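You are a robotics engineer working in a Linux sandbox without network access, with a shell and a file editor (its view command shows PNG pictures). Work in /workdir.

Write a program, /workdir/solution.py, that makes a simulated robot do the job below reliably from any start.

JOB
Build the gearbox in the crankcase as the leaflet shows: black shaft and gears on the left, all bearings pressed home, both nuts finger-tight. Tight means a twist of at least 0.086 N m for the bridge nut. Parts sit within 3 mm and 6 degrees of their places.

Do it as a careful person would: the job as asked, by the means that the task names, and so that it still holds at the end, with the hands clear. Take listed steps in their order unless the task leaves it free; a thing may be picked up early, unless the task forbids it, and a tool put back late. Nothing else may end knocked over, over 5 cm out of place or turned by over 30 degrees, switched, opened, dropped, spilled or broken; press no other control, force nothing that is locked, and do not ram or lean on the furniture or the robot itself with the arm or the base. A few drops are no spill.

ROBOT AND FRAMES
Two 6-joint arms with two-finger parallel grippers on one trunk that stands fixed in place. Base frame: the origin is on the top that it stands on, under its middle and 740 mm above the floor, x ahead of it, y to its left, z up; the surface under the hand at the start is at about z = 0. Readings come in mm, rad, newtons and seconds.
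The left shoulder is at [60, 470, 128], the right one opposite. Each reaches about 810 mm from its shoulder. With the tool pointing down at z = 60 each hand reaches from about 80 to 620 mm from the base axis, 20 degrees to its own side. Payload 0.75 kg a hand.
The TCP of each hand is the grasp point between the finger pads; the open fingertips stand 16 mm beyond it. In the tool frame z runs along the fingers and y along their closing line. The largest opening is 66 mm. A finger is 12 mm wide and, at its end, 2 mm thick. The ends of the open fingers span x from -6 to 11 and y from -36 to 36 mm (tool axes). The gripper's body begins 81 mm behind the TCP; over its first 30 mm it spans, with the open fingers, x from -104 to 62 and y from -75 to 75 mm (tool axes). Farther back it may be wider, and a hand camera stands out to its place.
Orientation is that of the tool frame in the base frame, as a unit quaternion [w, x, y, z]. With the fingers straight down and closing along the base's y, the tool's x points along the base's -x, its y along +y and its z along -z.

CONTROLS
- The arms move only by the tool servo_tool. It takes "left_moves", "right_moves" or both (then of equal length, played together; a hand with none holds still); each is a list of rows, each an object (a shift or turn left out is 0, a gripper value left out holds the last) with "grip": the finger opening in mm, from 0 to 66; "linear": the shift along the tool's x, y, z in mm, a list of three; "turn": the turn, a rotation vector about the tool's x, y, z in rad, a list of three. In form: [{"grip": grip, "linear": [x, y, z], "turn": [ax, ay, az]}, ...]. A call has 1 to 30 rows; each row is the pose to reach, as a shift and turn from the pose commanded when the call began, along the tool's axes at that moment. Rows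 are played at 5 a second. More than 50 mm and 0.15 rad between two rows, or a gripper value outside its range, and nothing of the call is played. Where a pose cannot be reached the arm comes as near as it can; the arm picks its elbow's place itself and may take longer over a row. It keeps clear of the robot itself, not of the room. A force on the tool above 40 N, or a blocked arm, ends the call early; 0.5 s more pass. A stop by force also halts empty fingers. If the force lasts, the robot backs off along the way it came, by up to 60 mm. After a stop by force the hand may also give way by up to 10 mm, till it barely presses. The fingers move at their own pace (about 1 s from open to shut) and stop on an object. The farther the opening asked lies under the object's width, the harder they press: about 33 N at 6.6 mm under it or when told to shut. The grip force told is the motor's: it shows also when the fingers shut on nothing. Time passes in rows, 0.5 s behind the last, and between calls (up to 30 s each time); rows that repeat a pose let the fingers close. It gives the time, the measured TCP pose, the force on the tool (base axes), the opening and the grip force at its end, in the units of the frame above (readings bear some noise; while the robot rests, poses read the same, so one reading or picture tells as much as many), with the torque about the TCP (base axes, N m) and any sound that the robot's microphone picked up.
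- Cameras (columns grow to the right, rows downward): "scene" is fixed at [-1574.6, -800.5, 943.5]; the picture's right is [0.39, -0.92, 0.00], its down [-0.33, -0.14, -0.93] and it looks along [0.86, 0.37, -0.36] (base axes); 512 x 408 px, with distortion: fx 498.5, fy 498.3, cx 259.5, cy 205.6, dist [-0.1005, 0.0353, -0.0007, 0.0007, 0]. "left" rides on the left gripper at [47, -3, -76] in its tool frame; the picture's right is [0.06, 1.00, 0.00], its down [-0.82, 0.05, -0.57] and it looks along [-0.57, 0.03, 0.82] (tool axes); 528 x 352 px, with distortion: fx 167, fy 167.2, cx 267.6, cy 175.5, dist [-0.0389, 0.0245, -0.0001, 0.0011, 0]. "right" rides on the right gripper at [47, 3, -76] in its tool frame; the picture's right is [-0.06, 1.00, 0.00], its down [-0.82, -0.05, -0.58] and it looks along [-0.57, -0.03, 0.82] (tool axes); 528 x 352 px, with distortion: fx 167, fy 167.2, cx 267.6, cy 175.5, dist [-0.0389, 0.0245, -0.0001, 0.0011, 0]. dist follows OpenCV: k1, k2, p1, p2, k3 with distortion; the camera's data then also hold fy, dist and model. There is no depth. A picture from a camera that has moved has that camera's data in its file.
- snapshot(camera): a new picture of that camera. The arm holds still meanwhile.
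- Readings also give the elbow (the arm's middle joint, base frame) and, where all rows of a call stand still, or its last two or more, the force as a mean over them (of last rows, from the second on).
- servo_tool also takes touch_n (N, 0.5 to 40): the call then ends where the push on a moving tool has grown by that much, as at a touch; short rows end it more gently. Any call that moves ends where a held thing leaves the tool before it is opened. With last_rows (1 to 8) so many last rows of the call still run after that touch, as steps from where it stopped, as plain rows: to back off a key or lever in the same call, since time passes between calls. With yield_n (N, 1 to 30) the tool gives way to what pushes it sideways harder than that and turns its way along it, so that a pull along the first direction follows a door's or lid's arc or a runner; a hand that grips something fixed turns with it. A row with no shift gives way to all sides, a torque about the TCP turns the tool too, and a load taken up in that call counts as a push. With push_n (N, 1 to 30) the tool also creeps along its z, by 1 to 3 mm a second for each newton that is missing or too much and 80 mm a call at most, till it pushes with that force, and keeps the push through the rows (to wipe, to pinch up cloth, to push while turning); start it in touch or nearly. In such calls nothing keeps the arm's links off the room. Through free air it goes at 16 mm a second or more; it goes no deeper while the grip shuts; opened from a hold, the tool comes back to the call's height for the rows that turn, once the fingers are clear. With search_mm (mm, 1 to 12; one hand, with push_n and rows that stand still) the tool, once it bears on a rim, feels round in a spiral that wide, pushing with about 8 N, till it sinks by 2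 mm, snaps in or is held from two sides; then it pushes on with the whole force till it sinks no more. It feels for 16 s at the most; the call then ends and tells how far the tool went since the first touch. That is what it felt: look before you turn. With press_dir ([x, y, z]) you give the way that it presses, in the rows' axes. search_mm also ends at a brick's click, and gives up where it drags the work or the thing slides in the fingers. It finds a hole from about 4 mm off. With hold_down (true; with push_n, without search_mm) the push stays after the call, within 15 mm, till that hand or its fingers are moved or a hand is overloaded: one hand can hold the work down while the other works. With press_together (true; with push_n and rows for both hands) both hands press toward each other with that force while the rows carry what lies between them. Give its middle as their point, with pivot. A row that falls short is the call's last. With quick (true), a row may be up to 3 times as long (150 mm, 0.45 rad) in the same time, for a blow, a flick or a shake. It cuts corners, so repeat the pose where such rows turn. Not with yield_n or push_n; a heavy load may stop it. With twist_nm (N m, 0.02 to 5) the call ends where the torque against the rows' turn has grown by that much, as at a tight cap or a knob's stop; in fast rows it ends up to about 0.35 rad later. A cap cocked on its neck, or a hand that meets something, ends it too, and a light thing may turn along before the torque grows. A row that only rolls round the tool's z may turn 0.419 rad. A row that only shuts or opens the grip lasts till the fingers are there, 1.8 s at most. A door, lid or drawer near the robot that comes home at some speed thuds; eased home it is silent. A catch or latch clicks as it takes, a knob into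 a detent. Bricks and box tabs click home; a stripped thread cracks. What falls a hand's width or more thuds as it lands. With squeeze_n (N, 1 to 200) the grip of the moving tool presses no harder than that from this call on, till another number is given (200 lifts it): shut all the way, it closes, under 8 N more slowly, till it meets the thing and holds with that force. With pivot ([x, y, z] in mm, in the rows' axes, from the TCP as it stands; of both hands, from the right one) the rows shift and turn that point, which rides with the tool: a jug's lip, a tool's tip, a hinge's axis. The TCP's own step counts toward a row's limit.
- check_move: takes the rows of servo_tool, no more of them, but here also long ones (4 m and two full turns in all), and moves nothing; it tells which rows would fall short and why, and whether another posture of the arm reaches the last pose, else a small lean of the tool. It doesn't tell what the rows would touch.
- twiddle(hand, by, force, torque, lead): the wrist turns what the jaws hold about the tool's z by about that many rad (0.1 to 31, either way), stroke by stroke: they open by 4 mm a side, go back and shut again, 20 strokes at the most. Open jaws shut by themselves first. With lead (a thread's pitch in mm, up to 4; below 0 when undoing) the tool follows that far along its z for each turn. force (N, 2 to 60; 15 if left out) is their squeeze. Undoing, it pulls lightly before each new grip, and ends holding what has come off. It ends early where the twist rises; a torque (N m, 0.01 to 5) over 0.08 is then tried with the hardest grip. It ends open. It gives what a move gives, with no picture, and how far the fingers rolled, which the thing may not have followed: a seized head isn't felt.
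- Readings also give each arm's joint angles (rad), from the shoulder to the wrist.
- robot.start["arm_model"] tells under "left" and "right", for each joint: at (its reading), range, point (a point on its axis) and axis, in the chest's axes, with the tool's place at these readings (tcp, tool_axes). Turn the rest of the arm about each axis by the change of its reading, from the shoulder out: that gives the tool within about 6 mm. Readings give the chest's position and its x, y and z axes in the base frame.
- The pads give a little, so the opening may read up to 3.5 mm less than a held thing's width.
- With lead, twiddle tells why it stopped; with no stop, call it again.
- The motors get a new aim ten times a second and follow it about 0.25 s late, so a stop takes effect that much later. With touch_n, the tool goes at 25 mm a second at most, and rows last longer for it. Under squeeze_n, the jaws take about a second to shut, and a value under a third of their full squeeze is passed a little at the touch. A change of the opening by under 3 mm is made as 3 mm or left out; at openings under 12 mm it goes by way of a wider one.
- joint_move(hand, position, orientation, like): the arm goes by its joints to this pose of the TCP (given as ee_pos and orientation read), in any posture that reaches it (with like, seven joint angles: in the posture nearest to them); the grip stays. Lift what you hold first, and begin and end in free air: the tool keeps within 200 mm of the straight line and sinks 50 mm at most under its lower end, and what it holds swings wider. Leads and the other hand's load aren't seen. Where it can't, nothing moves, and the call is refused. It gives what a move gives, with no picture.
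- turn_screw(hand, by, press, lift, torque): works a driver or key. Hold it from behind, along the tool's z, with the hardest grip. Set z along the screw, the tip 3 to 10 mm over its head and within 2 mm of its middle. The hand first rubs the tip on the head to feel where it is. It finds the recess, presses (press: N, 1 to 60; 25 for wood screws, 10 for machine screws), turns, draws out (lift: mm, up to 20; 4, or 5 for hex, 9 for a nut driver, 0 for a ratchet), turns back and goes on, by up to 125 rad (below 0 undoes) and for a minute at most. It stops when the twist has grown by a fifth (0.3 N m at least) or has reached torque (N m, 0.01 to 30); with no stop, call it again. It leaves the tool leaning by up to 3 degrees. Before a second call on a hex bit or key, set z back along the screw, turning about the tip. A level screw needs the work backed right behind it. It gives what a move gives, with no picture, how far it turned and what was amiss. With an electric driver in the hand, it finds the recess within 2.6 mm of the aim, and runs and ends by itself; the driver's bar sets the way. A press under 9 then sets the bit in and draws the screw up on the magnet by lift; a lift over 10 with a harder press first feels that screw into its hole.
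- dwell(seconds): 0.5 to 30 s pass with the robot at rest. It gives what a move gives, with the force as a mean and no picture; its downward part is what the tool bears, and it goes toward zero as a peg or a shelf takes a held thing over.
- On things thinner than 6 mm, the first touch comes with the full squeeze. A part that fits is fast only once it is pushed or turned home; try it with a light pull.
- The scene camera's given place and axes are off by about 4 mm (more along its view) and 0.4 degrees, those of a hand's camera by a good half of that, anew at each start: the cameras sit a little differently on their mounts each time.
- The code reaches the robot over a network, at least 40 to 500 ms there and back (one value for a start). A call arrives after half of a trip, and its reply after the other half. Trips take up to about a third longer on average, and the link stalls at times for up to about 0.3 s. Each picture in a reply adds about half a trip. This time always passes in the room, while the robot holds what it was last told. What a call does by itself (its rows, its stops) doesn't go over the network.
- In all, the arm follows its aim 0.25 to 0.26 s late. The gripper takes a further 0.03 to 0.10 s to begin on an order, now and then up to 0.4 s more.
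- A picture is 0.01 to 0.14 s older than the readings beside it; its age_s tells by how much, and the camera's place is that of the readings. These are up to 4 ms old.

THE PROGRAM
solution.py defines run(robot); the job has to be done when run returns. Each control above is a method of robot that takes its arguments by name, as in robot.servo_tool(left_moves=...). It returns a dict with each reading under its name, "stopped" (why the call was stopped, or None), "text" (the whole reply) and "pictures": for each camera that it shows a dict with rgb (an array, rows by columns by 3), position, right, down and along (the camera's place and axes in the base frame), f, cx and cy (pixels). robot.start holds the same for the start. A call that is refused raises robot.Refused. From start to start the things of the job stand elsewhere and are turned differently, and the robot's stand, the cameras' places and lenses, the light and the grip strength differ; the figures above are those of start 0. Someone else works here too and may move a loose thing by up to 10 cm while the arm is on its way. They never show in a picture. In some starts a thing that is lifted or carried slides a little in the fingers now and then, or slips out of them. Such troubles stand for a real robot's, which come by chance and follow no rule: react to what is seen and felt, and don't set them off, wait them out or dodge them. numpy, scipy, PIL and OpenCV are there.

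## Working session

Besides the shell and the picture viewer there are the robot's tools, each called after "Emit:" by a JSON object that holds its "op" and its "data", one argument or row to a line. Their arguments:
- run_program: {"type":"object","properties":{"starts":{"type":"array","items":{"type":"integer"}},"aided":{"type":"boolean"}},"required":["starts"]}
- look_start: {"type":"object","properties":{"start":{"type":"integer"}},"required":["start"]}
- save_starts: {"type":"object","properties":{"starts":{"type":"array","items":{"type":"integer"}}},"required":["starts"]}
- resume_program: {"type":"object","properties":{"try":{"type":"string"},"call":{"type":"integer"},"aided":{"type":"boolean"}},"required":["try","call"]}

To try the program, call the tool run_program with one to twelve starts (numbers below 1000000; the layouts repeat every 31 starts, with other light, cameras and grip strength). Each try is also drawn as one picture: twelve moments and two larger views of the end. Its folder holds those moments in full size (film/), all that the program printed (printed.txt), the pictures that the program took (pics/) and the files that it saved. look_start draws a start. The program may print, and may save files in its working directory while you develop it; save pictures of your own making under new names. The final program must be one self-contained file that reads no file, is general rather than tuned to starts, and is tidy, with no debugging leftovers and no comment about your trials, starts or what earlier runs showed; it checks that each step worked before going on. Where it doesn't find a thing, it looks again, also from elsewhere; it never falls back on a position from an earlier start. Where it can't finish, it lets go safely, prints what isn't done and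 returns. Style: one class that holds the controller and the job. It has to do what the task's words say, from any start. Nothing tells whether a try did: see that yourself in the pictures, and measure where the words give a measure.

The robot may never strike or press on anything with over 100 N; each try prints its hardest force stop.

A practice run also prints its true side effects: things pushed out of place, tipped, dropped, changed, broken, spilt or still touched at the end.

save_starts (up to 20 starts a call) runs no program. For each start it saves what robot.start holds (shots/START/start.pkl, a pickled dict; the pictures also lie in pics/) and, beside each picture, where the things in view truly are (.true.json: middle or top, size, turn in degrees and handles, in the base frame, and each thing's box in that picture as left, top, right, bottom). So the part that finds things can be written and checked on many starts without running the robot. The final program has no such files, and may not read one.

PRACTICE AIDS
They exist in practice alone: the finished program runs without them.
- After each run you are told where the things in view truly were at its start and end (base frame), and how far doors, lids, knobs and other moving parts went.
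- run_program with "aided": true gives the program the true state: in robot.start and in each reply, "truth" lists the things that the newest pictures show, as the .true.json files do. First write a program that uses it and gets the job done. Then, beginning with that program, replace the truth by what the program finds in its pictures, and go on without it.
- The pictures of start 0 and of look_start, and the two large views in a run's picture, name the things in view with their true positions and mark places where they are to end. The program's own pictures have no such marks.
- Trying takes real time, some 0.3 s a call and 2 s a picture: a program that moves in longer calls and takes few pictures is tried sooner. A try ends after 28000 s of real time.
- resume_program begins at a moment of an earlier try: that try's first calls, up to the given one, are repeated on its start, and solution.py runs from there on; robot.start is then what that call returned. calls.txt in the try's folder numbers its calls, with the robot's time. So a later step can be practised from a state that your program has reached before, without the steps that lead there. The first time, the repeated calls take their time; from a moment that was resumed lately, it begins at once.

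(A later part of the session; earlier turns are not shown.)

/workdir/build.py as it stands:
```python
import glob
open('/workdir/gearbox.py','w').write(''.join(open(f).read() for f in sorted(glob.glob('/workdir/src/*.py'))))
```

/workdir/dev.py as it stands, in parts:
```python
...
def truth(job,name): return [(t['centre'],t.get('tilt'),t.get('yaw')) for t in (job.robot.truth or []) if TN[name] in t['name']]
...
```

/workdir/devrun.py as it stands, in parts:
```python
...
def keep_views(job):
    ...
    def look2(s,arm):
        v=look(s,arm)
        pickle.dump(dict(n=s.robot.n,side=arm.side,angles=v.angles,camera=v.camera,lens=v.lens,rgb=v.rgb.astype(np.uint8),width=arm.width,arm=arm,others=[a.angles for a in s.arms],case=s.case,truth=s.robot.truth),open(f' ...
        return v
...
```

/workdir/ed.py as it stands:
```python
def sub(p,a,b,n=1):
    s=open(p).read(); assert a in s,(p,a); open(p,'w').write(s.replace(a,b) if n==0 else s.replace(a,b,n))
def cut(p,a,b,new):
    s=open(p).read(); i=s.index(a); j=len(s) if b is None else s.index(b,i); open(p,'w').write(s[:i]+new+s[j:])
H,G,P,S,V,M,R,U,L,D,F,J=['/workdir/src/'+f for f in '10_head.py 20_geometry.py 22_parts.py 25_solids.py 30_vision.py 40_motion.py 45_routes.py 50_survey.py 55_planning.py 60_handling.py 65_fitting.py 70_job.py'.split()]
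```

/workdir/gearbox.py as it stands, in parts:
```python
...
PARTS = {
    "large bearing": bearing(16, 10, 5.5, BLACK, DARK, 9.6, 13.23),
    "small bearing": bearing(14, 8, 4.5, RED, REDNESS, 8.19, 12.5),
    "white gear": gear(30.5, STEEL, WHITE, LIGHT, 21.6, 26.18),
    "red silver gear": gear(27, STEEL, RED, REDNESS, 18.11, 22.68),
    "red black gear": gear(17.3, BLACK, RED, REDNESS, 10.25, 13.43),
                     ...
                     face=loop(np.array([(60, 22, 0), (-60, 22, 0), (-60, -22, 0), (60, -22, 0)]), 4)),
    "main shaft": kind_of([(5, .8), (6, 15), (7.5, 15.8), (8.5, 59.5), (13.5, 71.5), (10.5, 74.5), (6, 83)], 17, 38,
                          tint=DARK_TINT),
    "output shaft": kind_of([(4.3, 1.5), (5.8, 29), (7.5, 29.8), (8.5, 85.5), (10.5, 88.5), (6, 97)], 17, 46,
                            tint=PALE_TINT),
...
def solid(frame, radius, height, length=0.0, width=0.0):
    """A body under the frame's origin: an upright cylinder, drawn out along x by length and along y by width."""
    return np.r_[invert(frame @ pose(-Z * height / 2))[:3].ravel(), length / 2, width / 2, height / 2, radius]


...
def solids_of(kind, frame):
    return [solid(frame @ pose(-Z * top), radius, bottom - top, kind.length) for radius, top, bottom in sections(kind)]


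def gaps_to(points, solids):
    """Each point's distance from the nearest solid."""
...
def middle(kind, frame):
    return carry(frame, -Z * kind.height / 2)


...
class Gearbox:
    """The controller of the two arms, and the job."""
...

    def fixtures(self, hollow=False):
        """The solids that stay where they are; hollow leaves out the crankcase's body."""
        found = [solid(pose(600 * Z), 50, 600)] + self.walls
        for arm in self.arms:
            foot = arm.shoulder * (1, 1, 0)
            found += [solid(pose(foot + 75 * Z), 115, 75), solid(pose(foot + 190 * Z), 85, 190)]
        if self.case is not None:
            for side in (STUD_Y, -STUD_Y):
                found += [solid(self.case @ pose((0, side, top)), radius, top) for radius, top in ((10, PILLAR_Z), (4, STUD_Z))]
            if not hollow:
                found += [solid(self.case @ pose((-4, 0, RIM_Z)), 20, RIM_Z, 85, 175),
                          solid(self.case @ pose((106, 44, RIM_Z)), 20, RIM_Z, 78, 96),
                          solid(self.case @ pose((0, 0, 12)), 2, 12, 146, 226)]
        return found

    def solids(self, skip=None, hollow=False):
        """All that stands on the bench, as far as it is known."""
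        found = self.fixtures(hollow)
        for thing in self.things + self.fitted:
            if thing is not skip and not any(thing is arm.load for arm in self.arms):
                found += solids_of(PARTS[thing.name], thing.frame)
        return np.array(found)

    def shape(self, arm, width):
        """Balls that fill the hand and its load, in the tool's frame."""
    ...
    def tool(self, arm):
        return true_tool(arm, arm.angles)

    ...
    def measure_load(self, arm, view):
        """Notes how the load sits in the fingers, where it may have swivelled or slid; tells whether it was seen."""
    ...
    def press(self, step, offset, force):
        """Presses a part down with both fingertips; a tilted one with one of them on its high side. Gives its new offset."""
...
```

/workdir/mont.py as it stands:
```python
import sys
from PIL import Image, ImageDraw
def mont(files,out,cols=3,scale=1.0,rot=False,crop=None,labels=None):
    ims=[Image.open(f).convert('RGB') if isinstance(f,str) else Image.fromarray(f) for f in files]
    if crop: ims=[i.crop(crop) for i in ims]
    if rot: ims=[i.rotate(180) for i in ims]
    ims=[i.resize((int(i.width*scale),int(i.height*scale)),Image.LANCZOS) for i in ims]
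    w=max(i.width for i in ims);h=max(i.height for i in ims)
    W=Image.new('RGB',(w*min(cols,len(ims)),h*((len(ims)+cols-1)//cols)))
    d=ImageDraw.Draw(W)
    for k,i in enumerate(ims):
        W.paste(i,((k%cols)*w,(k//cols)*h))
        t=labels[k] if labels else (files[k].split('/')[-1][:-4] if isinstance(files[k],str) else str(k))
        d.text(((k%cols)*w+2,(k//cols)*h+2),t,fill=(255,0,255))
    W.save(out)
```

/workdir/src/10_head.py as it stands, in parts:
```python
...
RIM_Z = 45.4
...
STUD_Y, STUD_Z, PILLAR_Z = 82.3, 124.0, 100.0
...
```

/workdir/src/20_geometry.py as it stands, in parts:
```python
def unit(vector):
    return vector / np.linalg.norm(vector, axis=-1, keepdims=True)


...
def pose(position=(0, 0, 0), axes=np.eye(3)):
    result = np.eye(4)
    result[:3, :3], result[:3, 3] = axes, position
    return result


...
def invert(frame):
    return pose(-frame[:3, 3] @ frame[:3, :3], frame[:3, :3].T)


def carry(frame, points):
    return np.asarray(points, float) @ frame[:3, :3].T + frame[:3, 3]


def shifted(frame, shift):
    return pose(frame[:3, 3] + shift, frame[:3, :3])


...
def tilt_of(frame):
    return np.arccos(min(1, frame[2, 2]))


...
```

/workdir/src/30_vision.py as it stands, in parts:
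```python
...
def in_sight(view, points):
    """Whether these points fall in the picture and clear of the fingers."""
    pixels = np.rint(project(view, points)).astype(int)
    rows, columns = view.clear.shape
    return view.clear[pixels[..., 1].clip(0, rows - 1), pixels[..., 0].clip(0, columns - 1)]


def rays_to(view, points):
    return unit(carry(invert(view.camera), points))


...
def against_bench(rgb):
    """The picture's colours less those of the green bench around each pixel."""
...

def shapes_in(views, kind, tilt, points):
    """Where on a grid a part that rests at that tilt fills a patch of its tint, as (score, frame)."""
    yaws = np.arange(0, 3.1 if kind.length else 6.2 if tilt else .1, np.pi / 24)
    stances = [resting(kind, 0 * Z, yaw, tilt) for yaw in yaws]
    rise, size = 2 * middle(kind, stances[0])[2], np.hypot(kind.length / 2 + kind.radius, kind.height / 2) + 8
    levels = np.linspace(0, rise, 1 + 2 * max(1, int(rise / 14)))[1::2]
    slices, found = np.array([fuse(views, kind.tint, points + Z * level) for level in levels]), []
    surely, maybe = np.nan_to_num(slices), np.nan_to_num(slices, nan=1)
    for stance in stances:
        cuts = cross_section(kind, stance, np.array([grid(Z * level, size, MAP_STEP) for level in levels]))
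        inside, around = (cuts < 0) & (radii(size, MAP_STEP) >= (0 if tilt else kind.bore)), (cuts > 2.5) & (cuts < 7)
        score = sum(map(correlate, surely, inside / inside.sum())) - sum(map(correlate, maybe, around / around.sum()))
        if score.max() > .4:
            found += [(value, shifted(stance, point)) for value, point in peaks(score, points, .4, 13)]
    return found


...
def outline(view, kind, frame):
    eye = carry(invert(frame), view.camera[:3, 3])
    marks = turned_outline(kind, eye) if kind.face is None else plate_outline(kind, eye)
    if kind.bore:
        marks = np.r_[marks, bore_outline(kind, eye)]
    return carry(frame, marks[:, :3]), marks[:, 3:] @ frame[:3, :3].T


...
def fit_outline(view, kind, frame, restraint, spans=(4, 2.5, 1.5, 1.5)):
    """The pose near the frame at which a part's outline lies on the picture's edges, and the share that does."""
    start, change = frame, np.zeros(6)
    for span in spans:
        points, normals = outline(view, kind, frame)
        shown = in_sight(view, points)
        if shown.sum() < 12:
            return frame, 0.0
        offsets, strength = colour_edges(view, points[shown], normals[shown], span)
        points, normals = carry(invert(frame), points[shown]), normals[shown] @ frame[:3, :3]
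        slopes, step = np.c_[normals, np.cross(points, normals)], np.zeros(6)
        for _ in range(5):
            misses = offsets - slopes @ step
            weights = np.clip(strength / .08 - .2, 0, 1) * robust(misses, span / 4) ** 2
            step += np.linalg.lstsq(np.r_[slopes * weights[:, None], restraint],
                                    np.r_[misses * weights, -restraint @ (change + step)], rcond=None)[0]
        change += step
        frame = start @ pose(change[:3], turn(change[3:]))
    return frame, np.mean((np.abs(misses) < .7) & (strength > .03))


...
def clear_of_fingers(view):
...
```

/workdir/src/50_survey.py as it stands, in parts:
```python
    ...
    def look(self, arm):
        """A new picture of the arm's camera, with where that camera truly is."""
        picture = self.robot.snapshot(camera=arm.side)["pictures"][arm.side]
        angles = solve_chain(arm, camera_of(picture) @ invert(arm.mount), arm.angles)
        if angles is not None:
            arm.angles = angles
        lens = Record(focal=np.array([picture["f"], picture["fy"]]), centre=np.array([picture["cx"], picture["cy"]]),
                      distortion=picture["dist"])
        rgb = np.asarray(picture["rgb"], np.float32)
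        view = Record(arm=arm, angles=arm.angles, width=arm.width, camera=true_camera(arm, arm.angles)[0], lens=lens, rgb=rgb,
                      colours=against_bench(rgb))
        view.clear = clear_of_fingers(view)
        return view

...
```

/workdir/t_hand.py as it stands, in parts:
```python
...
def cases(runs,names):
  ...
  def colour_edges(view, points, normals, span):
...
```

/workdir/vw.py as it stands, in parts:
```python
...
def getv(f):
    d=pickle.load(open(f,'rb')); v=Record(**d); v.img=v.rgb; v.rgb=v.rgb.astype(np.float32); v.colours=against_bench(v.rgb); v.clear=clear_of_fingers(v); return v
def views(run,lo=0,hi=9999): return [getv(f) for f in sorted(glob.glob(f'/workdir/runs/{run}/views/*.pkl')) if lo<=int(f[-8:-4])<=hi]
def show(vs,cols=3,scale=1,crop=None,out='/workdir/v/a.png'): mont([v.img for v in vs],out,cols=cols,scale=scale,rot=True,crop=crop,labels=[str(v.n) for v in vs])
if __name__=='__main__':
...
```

View /workdir/v/a.png

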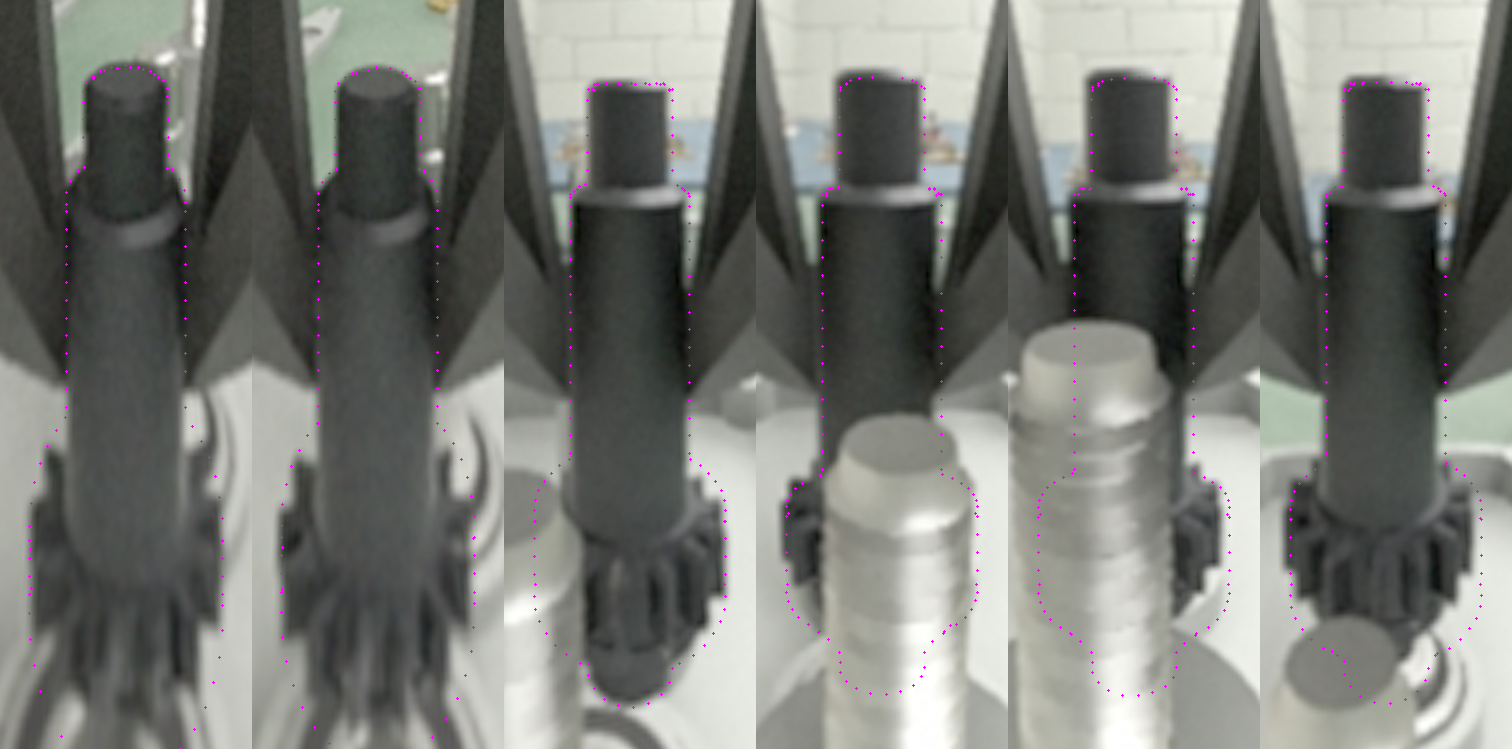

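```bash
cd /workdir; python3 - <<'EOF'
from ed import *
sub(V,"""def rays_to(view, points):""",'''def unscreened(view, points):
    """Whether none of the gearbox's parts stands between these points and the camera."""
    sights = unit(view.camera[:3, 3] - points)[:, None] * np.arange(4, 110, 5)[:, None]
    return gaps_to(points[:, None] + sights, view.screens).min(1) > 0


def rays_to(view, points):''')
sub(V,"        shown = in_sight(view, points)\n        if shown","        shown = in_sight(view, points) & unscreened(view, points)\n        if shown")
sub(U,"colours=against_bench(rgb))","colours=against_bench(rgb), screens=np.array(self.fixtures(hollow=True)))")
cut(R,"    def fixtures","    def shape",'''    def fixtures(self, hollow=False):
        """The solids of the robot and the gearbox; hollow leaves out the crankcase's body."""
        found = [solid(pose(600 * Z), 50, 600)]
        for arm in self.arms:
            foot = arm.shoulder * (1, 1, 0)
            found += [solid(pose(foot + 75 * Z), 115, 75), solid(pose(foot + 190 * Z), 85, 190)]
        if self.case is not None:
            for side in (STUD_Y, -STUD_Y):
                found += [solid(self.case @ pose((0, side, top)), radius, top) for radius, top in ((10, PILLAR_Z), (4, STUD_Z))]
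            if not hollow:
                found += [solid(self.case @ pose((-4, 0, RIM_Z)), 20, RIM_Z, 85, 175),
                          solid(self.case @ pose((106, 44, RIM_Z)), 20, RIM_Z, 78, 96),
                          solid(self.case @ pose((0, 0, 12)), 2, 12, 146, 226)]
        return found + [body for thing in self.fitted for body in solids_of(PARTS[thing.name], thing.frame)]

    def solids(self, skip=None, hollow=False):
        """All that stands on the bench, as far as it is known."""
        found = self.fixtures(hollow) + self.walls
        for thing in self.things:
            if thing is not skip and not any(thing is arm.load for arm in self.arms):
                found += solids_of(PARTS[thing.name], thing.frame)
        return np.array(found)

''')
sub('/workdir/devrun.py',"case=s.case,","case=s.case,screens=v.screens,")
sub('/workdir/vw.py',"v.clear=clear_of_fingers(v); return v","""v.clear=clear_of_fingers(v)
    if 'screens' not in d: v.screens=np.array([solid(pose(600*Z),50,600)]+([] if v.case is None else [solid(v.case@pose((0,s,t)),r,t) for s in(STUD_Y,-STUD_Y) for r,t in((10,100),(4,124))]))
    return v""")
EOF
python3 build.py; cat > t_prof.py <<'EOF'
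from t_hand import *
import sys
vs=cases(sys.argv[2:],sys.argv[1].split(','))
R={}
for v in vs:
    k=PARTS[v.name]; j=Gearbox.__new__(Gearbox); a=v.arm; ok=j.measure_load(a,v); f=v.tool@a.held
    e=middle(k,f)-carry(invert(v.toworld),v.t['centre']); s=unit(middle(k,f)-v.camera[:3,3])
    R.setdefault((v.name,'E'),[]).append([e@s,e@np.cross(v.tool[:3,1],s),np.degrees(tilt_of(f))-v.t['tilt']])
    f=shifted(f,-s*(e@s)); P,Nn=outline(v,k,f); ok=in_sight(v,P)&unscreened(v,P); off,st=colour_edges(v,P,Nn,1.5)
    L=carry(invert(f),P); n=Nn@f[:3,:3]
    for p,q,o,t,g in zip(L,n,off,st,ok):
        if g and t>.06: R.setdefault((v.name,round(float(np.hypot(*p[:2])),1),'side' if abs(q[2])<.05 else 'rim %.1f'%-p[2]),[]).append(o)
for key in sorted(R,key=str):
    x=np.array(R[key]); print(key,len(x),np.median(x,0).round(2),x.std(0).round(2))
EOF
python3 t_prof.py "main shaft,output shaft,spacer" 043_start5 043_start14 043_start2; rm -f log.txt
```

```text
('main shaft', 'E') 10 [ 1.2 -1.3 -0.5] [0.9 0.6 3.4]
('main shaft', 10.5, 'rim 74.5') 3 0.22 0.56
('main shaft', 13.5, 'rim 59.5') 76 -0.55 0.75
('main shaft', 13.5, 'rim 71.5') 105 -0.25 0.66
('main shaft', 13.5, 'side') 92 0.04 0.5
('main shaft', 5.0, 'rim -0.0') 38 -0.19 0.64
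('main shaft', 5.0, 'rim 0.0') 46 -0.39 0.54
('main shaft', 5.0, 'rim 0.8') 1 1.0 0.0
('main shaft', 6.0, 'rim 0.8') 78 -0.15 0.56
('main shaft', 6.0, 'rim 83.0') 8 -0.61 0.46
('main shaft', 6.0, 'side') 93 -0.12 0.3
('main shaft', 7.5, 'rim 15.0') 33 -0.1 0.73
('main shaft', 8.5, 'rim 15.8') 36 -0.47 0.63
('main shaft', 8.5, 'side') 25 -0.28 0.31
('output shaft', 'E') 10 [ 1.4 -0.4 -0.6] [1.  0.6 0.7]
('output shaft', 10.5, 'rim 85.5') 69 0.12 0.35
('output shaft', 10.5, 'rim 88.5') 100 -0.22 0.56
('output shaft', 10.5, 'side') 38 -0.05 0.21
('output shaft', 4.3, 'rim -0.0') 25 -0.53 0.58
('output shaft', 4.3, 'rim 0.0') 42 -0.41 0.75
('output shaft', 5.8, 'rim 1.5') 49 -0.5 0.41
('output shaft', 5.8, 'side') 198 -0.01 0.31
('output shaft', 6.0, 'rim 97.0') 52 0.05 0.65
('output shaft', 7.5, 'rim 29.0') 25 0.45 0.62
('output shaft', 8.5, 'rim 29.8') 14 -0.26 0.63
('output shaft', 8.5, 'side') 189 -0.03 0.37
('spacer', 'E') 15 [ 0.9 -0.3 -0.2] [0.6 0.3 2.5]
('spacer', 11.3, 'rim -0.0') 1 0.1 0.0
('spacer', 11.3, 'rim 0.0') 41 0.06 0.32
('spacer', 12.0, 'rim 0.6') 169 -0.07 0.34
('spacer', 12.0, 'rim 7.4') 172 0.08 0.53
('spacer', 12.0, 'side') 12 -0.75 0.21
('spacer', 8.7, 'rim 0.4') 141 -0.04 0.27
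('spacer', 8.7, 'rim 7.6') 183 -0.12 0.35
('spacer', 8.7, 'side') 20 -0.03 0.35
```

```bash
cd /workdir; python3 - <<'EOF'
from ed import *
sub(P,"[(5, .8), (6, 15), (7.5, 15.8), (8.5, 59.5), (13.5, 71.5), (10.5, 74.5), (6, 83)]","[(4.7, .9), (5.9, 15), (7.4, 16), (8.3, 60), (13.4, 71.3), (10.5, 74.5), (5.8, 83)]")
sub(P,"[(4.3, 1.5), (5.8, 29), (7.5, 29.8), (8.5, 85.5)","[(3.8, 2), (5.8, 28.7), (7.5, 29.8), (8.45, 85.5)")
EOF
python3 build.py
```

```text
(no output)
```

Emit:
{"op": "run_program", "data": {
  "starts": [3,2,10],
  "aided": true
}}

```text
start 3: the program ran to its end; ended at 1450 s after 684 calls; force stops 24, the hardest at 46 N; side effects: none; picture: runs/044_start3/film.png
truly, at the start (base frame, mm): main shaft middle [464.0, 393.0, 42.0], turned -98.0 degrees; output shaft middle [403.0, 274.0, 56.0], turned -94.0 degrees; white ringed silver gear middle [224.0, -123.0, 6.0], turned -91.0 degrees; red ringed black gear middle [196.0, 369.0, 6.0], turned 77.0 degrees; red ringed silver gear middle [282.0, -13.0, 6.0], turned -23.0 degrees; yellow ringed black gear middle [267.0, 516.0, 6.0], turned -18.0 degrees; yellow ringed silver gear middle [107.0, 12.0, 6.0], turned -33.0 degrees; blue ringed black gear middle [223.0, 300.0, 6.0], turned -108.0 degrees; blue ringed silver gear middle [209.0, -231.0, 6.0], turned -103.0 degrees; brass spacer middle [182.0, 427.0, 4.0], turned 9.0 degrees; brass spacer middle [472.0, 437.0, 4.0], turned 19.0 degrees; bearing bridge middle [425.0, -109.0, 5.0], turned -93.0 degrees; front sprocket middle [335.0, -106.0, 6.0], turned 88.0 degrees; large bearing middle [298.0, 299.0, 5.0], turned 152.0 degrees; large bearing middle [322.0, 425.0, 5.0], turned 115.0 degrees; small bearing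 middle [380.0, 419.0, 4.0], turned -9.0 degrees
truly, at the end (base frame, mm): main shaft middle [464.0, 393.0, 42.0], turned -98.0 degrees; output shaft middle [403.0, 274.0, 56.0], turned -94.0 degrees; white ringed silver gear middle [224.0, -123.0, 6.0], turned -91.0 degrees; red ringed black gear middle [196.0, 369.0, 6.0], turned 77.0 degrees; red ringed silver gear middle [282.0, -13.0, 6.0], turned -23.0 degrees; yellow ringed black gear middle [267.0, 516.0, 6.0], turned -18.0 degrees; yellow ringed silver gear middle [107.0, 12.0, 6.0], turned -33.0 degrees; blue ringed black gear middle [223.0, 300.0, 6.0], turned -108.0 degrees; blue ringed silver gear middle [209.0, -231.0, 6.0], turned -103.0 degrees; bearing bridge middle [425.0, -109.0, 5.0], turned -93.0 degrees; front sprocket middle [335.0, -106.0, 6.0], turned 88.0 degrees; large bearing middle [276.0, 130.0, 39.0], turned 23.0 degrees; bridge nut middle [292.0, -174.0, 5.0], turned 29.0 degrees; bridge nut middle [413.0, -260.0, 5.0], turned -122.0 degrees; box of nitrile gloves middle [656.0, -380.0, 33.0], turned -95.0 degrees; leaflet middle [589.0, 140.0, 133.0], turned -97.0 degrees
Trying again: the large bearing is not in its place.
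Trying again: the large bearing is not in its place.
Trying again: the large bearing is not in its place.
Trying again: the large bearing is not in its place.
Trying again: the large bearing is not in its place.
Trying again: the large bearing is not in its place.
Trying again: the large bearing is not in its place.
Trying again: the large bearing is not in its place.
Not fitted: large bearing, large bearing, output shaft, main shaft, white gear, red silver gear, red black gear, yellow silver gear, yellow black gear, blue silver gear, blue black gear, spacer, spacer, bridge, small bearing, small bearing, nut, nut, sprocket.

start 2: the program ran to its end; ended at 1954 s after 967 calls; force stops 0; side effects: none; picture: runs/044_start2/film.png
truly, at the start (base frame, mm): main shaft middle [565.0, 411.0, 42.0], turned -143.0 degrees; output shaft middle [412.0, 331.0, 56.0], turned -88.0 degrees; white ringed silver gear middle [234.0, -130.0, 6.0], turned -73.0 degrees; red ringed black gear middle [171.0, 328.0, 6.0], turned 68.0 degrees; red ringed silver gear middle [335.0, -2.0, 6.0], turned -151.0 degrees; yellow ringed black gear middle [112.0, 337.0, 6.0], turned 1.0 degrees; yellow ringed silver gear middle [128.0, -18.0, 6.0], turned 145.0 degrees; blue ringed black gear middle [178.0, 167.0, 6.0], turned -73.0 degrees; blue ringed silver gear middle [255.0, -239.0, 6.0], turned -49.0 degrees; brass spacer middle [412.0, 465.0, 4.0], turned 101.0 degrees; brass spacer middle [361.0, 470.0, 4.0], turned 2.0 degrees; bearing bridge middle [441.0, -205.0, 5.0], turned 39.0 degrees; front sprocket middle [144.0, -260.0, 6.0], turned 107.0 degrees; large bearing middle [253.0, 312.0, 5.0], turned 114.0 degrees; large bearing middle [332.0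, 329.0, 5.0], turned -164.0 degrees; small bearing middle [317.0, 417.0, 4.0], turned -158.0 degrees
truly, at the end (base frame, mm): main shaft middle [565.0, 411.0, 42.0], turned -143.0 degrees; output shaft middle [276.0, 129.0, 80.0], turned -113.0 degrees; white ringed silver gear middle [276.0, 129.0, 49.0], turned -74.0 degrees; red ringed black gear middle [273.0, 178.0, 46.0], turned 68.0 degrees; red ringed silver gear middle [276.0, 129.0, 61.0], turned -120.0 degrees; yellow ringed black gear middle [112.0, 337.0, 6.0], turned 1.0 degrees; yellow ringed silver gear middle [128.0, -18.0, 6.0], turned 145.0 degrees; blue ringed black gear middle [178.0, 167.0, 6.0], turned -73.0 degrees; blue ringed silver gear middle [255.0, -239.0, 6.0], turned -49.0 degrees; brass spacer middle [412.0, 465.0, 4.0], turned 101.0 degrees; brass spacer middle [361.0, 470.0, 4.0], turned 2.0 degrees; bearing bridge middle [441.0, -205.0, 5.0], turned 39.0 degrees; front sprocket middle [144.0, -260.0, 6.0], turned 107.0 degrees; small bearing middle [317.0, 417.0, 4.0], turned -158.0 degrees; bridge nut middle [328.0, -180.0, 5.0], turned 19.0 degrees; small bearing middle [384.0, 594.0, 4.0], turned -82.0 degrees
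Trying again: the main shaft cannot be reached.
Trying again: the main shaft cannot be reached.
Trying again: the main shaft cannot be reached.
Trying again: the main shaft cannot be reached.
Trying again: the main shaft cannot be reached.
Trying again: the main shaft cannot be reached.
Trying again: the main shaft cannot be reached.
Trying again: the main shaft cannot be reached.
Trying again: the main shaft cannot be reached.
Trying again: the red black gear is not where it was.
Trying again: the red black gear slipped out of the fingers.
Trying again: the red black gear is not in its place.
Trying again: the red black gear was not found.
Trying again: the red black gear was not found.
Trying again: the red black gear was not found.
Trying again: the red black gear was not found.
Trying again: the red black gear was not found.
Not fitted: red black gear, yellow silver gear, yellow black gear, blue silver gear, blue black gear, spacer, spacer, bridge, small bearing, small bearing, nut, nut, sprocket.

start 10: the program ran to its end; ended at 1344 s after 761 calls; force stops 0; side effects: none; picture: runs/044_start10/film.png
truly, at the start (base frame, mm): main shaft middle [354.0, 311.0, 42.0], turned 119.0 degrees; output shaft middle [412.0, 221.0, 56.0], turned -92.0 degrees; white ringed silver gear middle [219.0, -167.0, 6.0], turned -88.0 degrees; red ringed black gear middle [204.0, 312.0, 6.0], turned 91.0 degrees; red ringed silver gear middle [401.0, -78.0, 6.0], turned -102.0 degrees; yellow ringed black gear middle [131.0, 308.0, 6.0], turned 60.0 degrees; yellow ringed silver gear middle [86.0, -167.0, 6.0], turned -108.0 degrees; blue ringed black gear middle [135.0, 206.0, 6.0], turned -47.0 degrees; blue ringed silver gear middle [147.0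, -255.0, 6.0], turned -17.0 degrees; brass spacer middle [420.0, 367.0, 4.0], turned 89.0 degrees; brass spacer middle [208.0, 503.0, 4.0], turned 165.0 degrees; bearing bridge middle [541.0, -202.0, 5.0], turned 165.0 degrees; front sprocket middle [368.0, -415.0, 6.0], turned -142.0 degrees; large bearing middle [345.0, 212.0, 5.0], turned -71.0 degrees; large bearing middle [256.0, 221.0, 5.0], turned 83.0 degrees; small bearing middle [292.0, 371.0, 4.0], turned -73.0 degrees
truly, at the end (base frame, mm): main shaft middle [276.0, 71.0, 73.0], turned 46.0 degrees; output shaft middle [276.0, 29.0, 80.0], turned -120.0 degrees; white ringed silver gear middle [276.0, 29.0, 49.0], turned -82.0 degrees; red ringed silver gear middle [276.0, 29.0, 61.0], turned -44.0 degrees; yellow ringed silver gear middle [276.0, 29.0, 73.0], turned -154.0 degrees; blue ringed black gear middle [276.0, 71.0, 85.0], turned -75.0 degrees; blue ringed silver gear middle [276.0, 29.0, 85.0], turned -60.0 degrees; bearing bridge middle [276.0, 50.0, 105.0], turned -90.0 degrees; front sprocket middle [368.0, -415.0, 6.0], turned -142.0 degrees; small bearing middle [276.0, 70.0, 108.0], turned -101.0 degrees; bridge nut middle [276.0, -32.0, 122.0], turned -30.0 degrees; small bearing middle [276.0, 29.0, 108.0], turned 113.0 degrees; bridge nut middle [276.0, -368.0, 5.0], turned 48.0 degrees; shaft board middle [413.0, 256.0, 8.0], turned -93.0 degrees; box of nitrile gloves middle [656.0, -480.0, 33.0], turned -95.0 degrees; leaflet middle [582.0, 96.0, 133.0], turned -88.0 degrees
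Trying again: the large bearing slipped out of the fingers.
Trying again: the nut does not tighten.
Trying again: the nut slipped out of the fingers.
Trying again: the nut slipped out of the fingers.
Trying again: the nut slipped out of the fingers.
Trying again: the nut slipped out of the fingers.
Trying again: the nut slipped out of the fingers.
Trying again: the nut slipped out of the fingers.
Trying again: the nut slipped out of the fingers.
Not fitted: nut, nut, sprocket.
```

```bash
cd /workdir; cut -c1-200 runs/044_start3/log.txt | grep -v "STATE\|^     " | head -32; grep -n "Error\|Traceback" runs/044*/log.txt
```

```text
4 t=10   look_at [300.   60.   45.4] left
6 t=15   look_at [300.   60.   45.4] left
8 t=18   look_at [288.1 192.7  45.4] left
10 t=22   look_at [313.6 172.3  45.4] left
12 t=28   look_at [263.2 164.2  45.4] left
14 t=32   look_at [282.7 143.4  45.4] left
16 t=38   look_at [324.  212.3  45.4] left
19 t=46   look_at [274.1 183.4  45.4] left
47 t=116   look_at [300.  142.7  45.4] right
49 t=120   look_at [300.  142.7  45.4] right
51 t=124   look_at [305.9 100.8  45.4] right
53 t=129   look_at [321.1 119.5  45.4] right
55 t=134   look_at [268.7 129.4  45.4] right
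57 t=138   look_at [288.7 149.3  45.4] right
59 t=144   look_at [329.1  79.1  45.4] right
62 t=152   look_at [279.8 108.8  45.4] right
86 t=209 EXPLORED cpu 62 case [279.8 148.4   0. ] missing ['yellow silver gear', 'output shaft']
89 t=247   look_at [ 136.6 -632.1    0. ] right
91 t=252   look_at [ 136.6 -632.1    0. ] right
94 t=261   look_at [ 136.6 -632.1    0. ] right
96 t=266   look_at [ 150. -680.    0.] right
98 t=272   look_at [ 150. -680.    0.] right
98 t=272   look_at [ 150. -510.    0.] None
98 t=272   look_at [ 150. -510.    0.] None
100 t=280   look_at [ 320. -680.    0.] right
102 t=287   look_at [ 320. -680.    0.] right
104 t=294   look_at [ 320. -510.    0.] right
106 t=301   look_at [ 320. -510.    0.] right
109 t=309   look_at [ 150. -340.    0.] right
111 t=315   look_at [ 150. -340.    0.] right
113 t=321   look_at [ 320. -340.    0.] right
115 t=328   look_at [ 320. -340.    0.] right
```

```bash
cd /workdir; cut -c1-200 runs/044_start2/log.txt | grep  "EXPL\|main shaft\|FAIL\|red black" | grep -v "BEGIN\|STATE" | uniq -f2 | head -30; grep -A12 "BEGIN fit main" runs/044_start2/log.txt | cut -c1-200| head -30; grep -B12 -A12 "FAILURE the red black gear slipped" runs/044_start2/log.txt | cut -c1-200
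```

```text
84 t=204 EXPLORED cpu 52 case [272.5 145.1   0. ] missing ['main shaft']
     red black gear [170.9 324.2   6. ] tilt 0 yaw 0
90 t=248 FAILURE the main shaft cannot be reached [([565.0, 411.0, 42.0], 0, -143.0)]
183 t=375 OK fit main shaft 21 cpu 0 [([565.0, 411.0, 42.0], 0, -143.0)]
243 t=451 take left red black gear [170.9 324.2   6. ] tilt 0 yaw 0 grip yaw -0.26 lean 0.00
245 t=455 FAILURE the red black gear is not where it was [([225.0, 310.0, 6.0], 0, 60.0)]
261 t=485 take left red black gear [223.7 306.2   6. ] tilt 0 yaw -0 grip yaw -1.57 lean 0.00
269 t=499 FAILURE the red black gear slipped out of the fingers [([220.0, 309.0, 6.0], 0, 60.0)]
280 t=516 take left red black gear [218.9 305.6   6. ] tilt 0 yaw -0 grip yaw -1.57 lean 0.00
316 t=562 FAILURE the red black gear is not in its place [([273.0, 178.0, 46.0], 0, 68.0)]
445 t=838 FAILURE the red black gear was not found [([273.0, 178.0, 46.0], 0, 68.0)]
180 t=372 BEGIN fit main shaft 21
180 t=372 FAILURE the main shaft cannot be reached [([565.0, 411.0, 42.0], 0, -143.0)]
180 t=372 BEGIN fit main shaft 21
182 t=375   look_at [272.6 165.7 114.5] left
183 t=375   inspect (array([-0., -0., -0.]), 'tilt 0')
183 t=375 OK fit main shaft 21 cpu 0 [([565.0, 411.0, 42.0], 0, -143.0)]
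183 STATE ('fit', 'white gear', -21) t=375
183 t=375 BEGIN fit white gear -21
183 t=375 take left white gear [ 225.9 -134.3    6. ] tilt 0 yaw 0 grip yaw -1.31 lean 0.45
191 t=387   width 60.5
193 t=391   held [-0.3  0.4 -0.5] [ 0.2  0.  -0.1] mid [ -0.5 -19.1 147.8] [([276.0, 131.0, 148.0], 2, -74.0)]
210 t=410   sink to 0.0 of 0.5 [0.6 0.4 3. ] [0.4 0.3]
211 t=410   held [-0.  -0.1  0.2] [ 0. -0. -0.] mid [ -0.9 -20.   49.3] [([276.0, 129.0, 49.0], 0, -74.0)]
214 t=415   inspect (array([ 0.1,  0. , -0.1]), 'tilt 0')
214 t=415 OK fit white gear -21 cpu 1 [([276.0, 129.0, 49.0], 0, -74.0)]
245 t=455 BEGIN fit red black gear 21
247 t=459   look_at [272.6 165.7  67. ] left
248 t=459   inspect None
250 t=463   look_at [272.6 165.7  67. ] left
251 t=463   inspect None
253 t=468   look_at [272.6 165.7  67. ] left
254 t=468   inspect None
256 t=473   look_at [170.9 324.2   0. ] left
258 t=478   look_at [170.9 324.2   0. ] left
261 t=485   look_at [170.9 324.2   0. ] left
261 t=485 take left red black gear [223.7 306.2   6. ] tilt 0 yaw -0 grip yaw -1.57 lean 0.00
269 STOPPED servo_tool stopped in row 5 (left hand): the held thing left the tool; the commanded pose is now the measured one
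269 t=499 FAILURE the red black gear slipped out of the fingers [([220.0, 309.0, 6.0], 0, 60.0)]
269 t=499 BEGIN fit red black gear 21
271 t=502   look_at [272.6 165.7  67. ] left
272 t=502   inspect None
274 t=506   look_at [272.6 165.7  67. ] left
275 t=506   inspect None
277 t=511   look_at [272.6 165.7  67. ] left
278 t=511   inspect None
280 t=516   look_at [222.1 306.    0. ] left
280 t=516 take left red black gear [218.9 305.6   6. ] tilt 0 yaw -0 grip yaw -1.57 lean 0.00
287 t=528   width 33.6
289 t=531   held [ 0.1  0.5 -0.2] [ 0.5 -0.4 -0. ] mid [  0.9  20.  130.6] [([276.0, 170.0, 131.0], 1, 59.0)]
303 t=546   sink to -0.1 of 0.5 [ 0.5 -1.2  2.1] [-0.4  0.1]
```

```bash
cd /workdir; cut -c1-170 runs/044_start10/log.txt | grep  "sink\|OK\|FAIL\|push" | sed 's/cpu.*//' | head -70 | cut -c1-110; grep -A32 "BEGIN fit nut" runs/044_start10/log.txt | cut -c1-170| head -40
```

```text
82 t=216 OK clear_fallen output shaft -21 
82 t=216 OK clear_fallen main shaft 21 
92 t=256 FAILURE the large bearing slipped out of the fingers [([345.0, 212.0, 5.0], 0, -71.0), ([253.0, 218.0
121 t=307   sink to 5.8 of 3.6 [-1.7  2.5  9.1] [-0.2 -0. ]
129 t=317   sink to 6.4 of 4.4 [-0.1 -0.2  7.6] [-1.5 -0.2]
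136 t=325   sink to 4.6 of 4.5 [ 1.2 -2.8  2.6] [1.  0.2]
147 t=340   push left 35 snapped True
149 t=342 OK fit large bearing -21 
163 t=367   sink to 6.2 of 4.2 [1.1 0.4 7.9] [0.5 0.3]
170 t=376   sink to 6.5 of 4.4 [0.1 0.5 8.5] [-0.7  0.5]
177 t=385   sink to 7.4 of 4.4 [-0.2  2.5 10. ] [-0.6 -0.2]
185 t=395   sink to 4.2 of 4.5 [-0.7  0.4  2.5] [ 0.4 -0.5]
199 t=415   push left 35 snapped True
201 t=417 OK fit large bearing 21 
221 t=450   sink to 0.5 of 0.5 [ 0.9 -1.2  6.1] [ 0.1 -0.4]
224 t=454 OK fit output shaft -21 
240 t=481   sink to 8.4 of 0.5 [ 1.2 -2.6  9. ] [-0.1 -1.6]
251 t=495   sink to 0.4 of 0.5 [-4.2  7.  -1.9] [-0.7  0.4]
254 t=499 OK fit main shaft 21 
280 t=540   sink to 9.2 of 0.5 [-1.9 -4.9 12.7] [-0.2 -0.1]
284 t=545   sink to -0.0 of 0.5 [-0.6 -0.9  5.5] [-0.3 -0.5]
288 t=551 OK fit white gear -21 
314 t=592   sink to 0.1 of 0.5 [-1.2 -2.3  6.6] [-0.5 -0.3]
318 t=597 OK fit red silver gear -21 
343 t=638   sink to 0.8 of 0.5 [ 0.8 -1.3 11.3] [-0.1  0.5]
347 t=643 OK fit red black gear 21 
372 t=685   sink to 0.5 of 0.5 [-1.  -0.6  5.6] [0.3 0.5]
376 t=690 OK fit yellow silver gear -21 
399 t=728   sink to 0.7 of 0.5 [ 0.4 -1.1  1.4] [0.3 0.6]
403 t=732 OK fit yellow black gear 21 
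426 t=771   sink to -0.5 of 0.5 [ 0.9 -0.1  4.9] [-0.1 -0.1]
430 t=776 OK fit blue silver gear -21 
451 t=811   sink to 0.0 of 0.5 [-0.3 -0.6  7.6] [ 0.7 -0.3]
455 t=815 OK fit blue black gear 21 
473 t=845   sink to 0.3 of 0.5 [-1.9  3.9  3.6] [0.4 0.1]
476 t=849 OK fit spacer -21 
488 t=875   sink to 1.0 of 0.3 [-2.2 -0.8  6.5] [-0.5 -0.4]
507 t=904   sink to -0.1 of 0.5 [ 0.5 -2.2  4.4] [ 0.6 -0.2]
510 t=907 OK fit spacer 21 
523 t=938   sink to 1.4 of 0.8 [-0.2 -0.8  0.7] [0.2 0.6]
548 t=983   sink to 1.4 of 0.5 [ 3.  -2.9  2.2] [ 0.5 -0.6]
552 t=987 OK fit bridge 0 
571 t=1018   sink to 5.7 of 3.9 [ 0.7 -0.1  6.9] [0.2 0.1]
584 t=1037   push left 35 snapped True
586 t=1039 OK fit small bearing -21 
601 t=1064   sink to 3.6 of 3.2 [ 0.6 -3.5  6.5] [-0.1 -0.2]
613 t=1080   push left 35 snapped True
615 t=1082 OK fit small bearing 21 
630 t=1108   sink to 14.2 of 9.0 [-0.8 -2.  10.8] [-0.5  0.4]
637 t=1117   sink to 14.8 of 9.0 [-1.3 -3.3  8.4] [0.7 0.1]
645 t=1127   sink to 14.1 of 9.0 [-1.9 -0.9  8.6] [0.3 0.3]
653 t=1137   sink to 14.8 of 9.0 [-0.5  0.5 12.3] [0.5 0.5]
663 t=1149   sink to 10.1 of 9.0 [0.3 1.9 1.8] [-0.4  0.5]
682 t=1232 FAILURE the nut does not tighten []
693 t=1249 FAILURE the nut slipped out of the fingers []
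704 t=1263 FAILURE the nut slipped out of the fingers []
715 t=1278 FAILURE the nut slipped out of the fingers []
726 t=1293 FAILURE the nut slipped out of the fingers []
736 t=1306 FAILURE the nut slipped out of the fingers []
747 t=1321 FAILURE the nut slipped out of the fingers []
758 t=1336 FAILURE the nut slipped out of the fingers []
615 t=1082 BEGIN fit nut -82
615 t=1082 take right nut [ 342.7 -203.8    5. ] tilt 0 yaw 0 grip yaw 1.05 lean 0.00
623 t=1098   width 12.6
625 t=1101   held [-2.7  0.4 -0.2] [ 0.1 14.1 -0. ] mid [  0.6 -78.  147.5] []
630 t=1108   sink to 14.2 of 9.0 [-0.8 -2.  10.8] [-0.5  0.4]
632 t=1110   held [ 0.  0. -0.] [ 0. -0. -0.] mid [  0.3 -83.3 136.3] []
637 t=1117   sink to 14.8 of 9.0 [-1.3 -3.3  8.4] [0.7 0.1]
639 t=1119   held [0. 0. 0.] [ 0. -0. -0.] mid [  3.9 -81.9 138.4] []
645 t=1127   sink to 14.1 of 9.0 [-1.9 -0.9  8.6] [0.3 0.3]
647 t=1129   held [-0.  0. -0.] [ 0. -0. -0.] mid [  1.3 -81.8 137.7] []
653 t=1137   sink to 14.8 of 9.0 [-0.5  0.5 12.3] [0.5 0.5]
655 t=1138   held [ 0.  0. -0.] [ 0. -0. -0.] mid [  2.2 -81.  135.8] []
663 t=1149   sink to 10.1 of 9.0 [0.3 1.9 1.8] [-0.4  0.5]
664 STOPPED twiddle the grip shut on nothing
665 t=1207   inspect None
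666 STOPPED twiddle the jaws are shut, and hold nothing
667 t=1210   inspect None
668 STOPPED twiddle the jaws are shut, and hold nothing
669 t=1213   inspect (array([-0. , -0. ,  0.1]), 'tilt 0')
671 STOPPED twiddle the jaws are shut, and hold nothing
672 t=1218   inspect None
673 STOPPED twiddle the jaws are shut, and hold nothing
674 t=1220   inspect None
675 STOPPED twiddle the jaws are shut, and hold nothing
676 t=1223   inspect None
677 STOPPED twiddle the jaws are shut, and hold nothing
678 t=1226   inspect None
679 STOPPED twiddle the jaws are shut, and hold nothing
680 t=1229   inspect None
681 STOPPED twiddle the jaws are shut, and hold nothing
682 t=1232   inspect None
682 t=1232 FAILURE the nut does not tighten []
682 t=1232 BEGIN fit nut -82
684 t=1236   look_at [277.5 -28.5 120. ] right
685 t=1236   inspect (array([ 0.4, -0.2,  6.8]), 'tilt 1')
685 t=1236 take right nut [277.7 -28.  121.8] tilt 1 yaw 91 grip yaw -0.52 lean 0.00
693 STOPPED servo_tool stopped in row 5 (right hand): the held thing left the tool; the commanded pose is now the measured one
693 t=1249 FAILURE the nut slipped out of the fingers []
693 t=1249 BEGIN fit nut -82
695 t=1251   look_at [277.5 -28.5 120. ] right
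```

```bash
cd /workdir; grep -A24 "BEGIN fit large" runs/044_start3/log.txt | cut -c1-180| head -30; grep -A14 "EXPLORED" runs/044_start3/log.txt | grep "board\|shaft"; cat > t.py <<'EOF'
from vw import *
a=[v for v in views('044_start3',160,230)]
print([v.n for v in a])
vs=[v for v in a if v.arm.load][-2:]+[v for v in a if not v.arm.load][-4:]
vs+=views('044_start10',625,632)+views('044_start10',665,665)+views('044_start10',685,685)+views('044_start2',183,183)+views('044_start2',90,90)
show(vs,cols=4,scale=1.9,crop=(165,60,365,250))
EOF
python3 t.py
```

```text
337 t=1035 BEGIN fit large bearing -21
337 t=1035 take left large bearing [325.6 423.6   5. ] tilt 0 yaw -0 grip yaw 0.00 lean 0.00
344 t=1048   width 30.8
346 t=1052   held [-0.1  0.1  0.2] [0.1 0.8 0. ] mid [  2.3 -18.5  57. ] [([278.0, 132.0, 57.0], 1, 25.0)]
352 t=1058   sink to 5.4 of 3.7 [-0.6  1.9  9.4] [0.4 0.5]
353 t=1058   held [ 0.2 -0.  -0.1] [-0.1 -4.   0. ] mid [ -0.  -20.8  40.8] [([276.0, 129.0, 41.0], 5, 25.0)]
356 t=1061   inspect (array([ 0.9, -0.3,  4.4]), 'tilt 5')
366 STOPPED servo_tool stopped in row 3 (left hand): the force on the tool passed its limit at 42 N (the readings are from after the stop); the commanded pose is now the measured o
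367 t=1075   push left 35 snapped False
369 t=1077   inspect (array([ 1. , -0.2,  4.7]), 'tilt 4')
379 STOPPED servo_tool stopped in row 2 (left hand): the force on the tool passed its limit at 41 N (the readings are from after the stop); the commanded pose is now the measured o
380 t=1091   push left 50 snapped False
382 t=1092   inspect (array([ 1. , -0.2,  4.6]), 'tilt 3')
392 STOPPED servo_tool stopped in row 4 (left hand): the force on the tool passed its limit at 46 N (the readings are from after the stop); the commanded pose is now the measured o
393 t=1106   push left 60 snapped False
395 t=1108   inspect (array([ 1. , -0.2,  4.7]), 'tilt 4')
395 t=1108 FAILURE the large bearing is not in its place [([276.0, 130.0, 39.0], 10, 24.0)]
395 t=1108 BEGIN fit large bearing -21
397 t=1110   look_at [279.6 127.9  40. ] left
398 t=1110   inspect (array([ 0.6, -0.6,  1.8]), 'tilt 2')
407 STOPPED servo_tool stopped in row 2 (left hand): the force on the tool passed its limit at 41 N (the readings are from after the stop); the commanded pose is now the measured o
408 t=1123   push left 35 snapped False
410 t=1125   inspect (array([ 1.1, -0.2,  5. ]), 'tilt 4')
420 STOPPED servo_tool stopped in row 4 (left hand): the force on the tool passed its limit at 46 N (the readings are from after the stop); the commanded pose is now the measured o
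421 t=1139   push left 50 snapped False
423 t=1140   inspect (array([ 1. , -0.2,  4.7]), 'tilt 4')
433 STOPPED servo_tool stopped in row 4 (left hand): the force on the tool passed its limit at 45 N (the readings are from after the stop); the commanded pose is now the measured o
434 t=1155   push left 60 snapped False
436 t=1156   inspect (array([ 1. , -0.2,  4.7]), 'tilt 3')
436 t=1156 FAILURE the large bearing is not in its place [([276.0, 130.0, 39.0], 10, 24.0)]
86 t=209 EXPLORED cpu 62 case [279.8 148.4   0. ] missing ['yellow silver gear', 'output shaft']
     board [409.8 316.3   8. ] tilt 0 yaw 86
     main shaft [468.5 390.8  41.5] tilt 0 yaw 0
[161, 163, 165, 167, 169, 171, 173, 175, 177, 179, 181, 183, 185, 188, 190, 192, 194, 196, 198, 201, 203, 206, 208, 210, 212, 214, 216, 218, 221, 223, 225, 227, 229]
```

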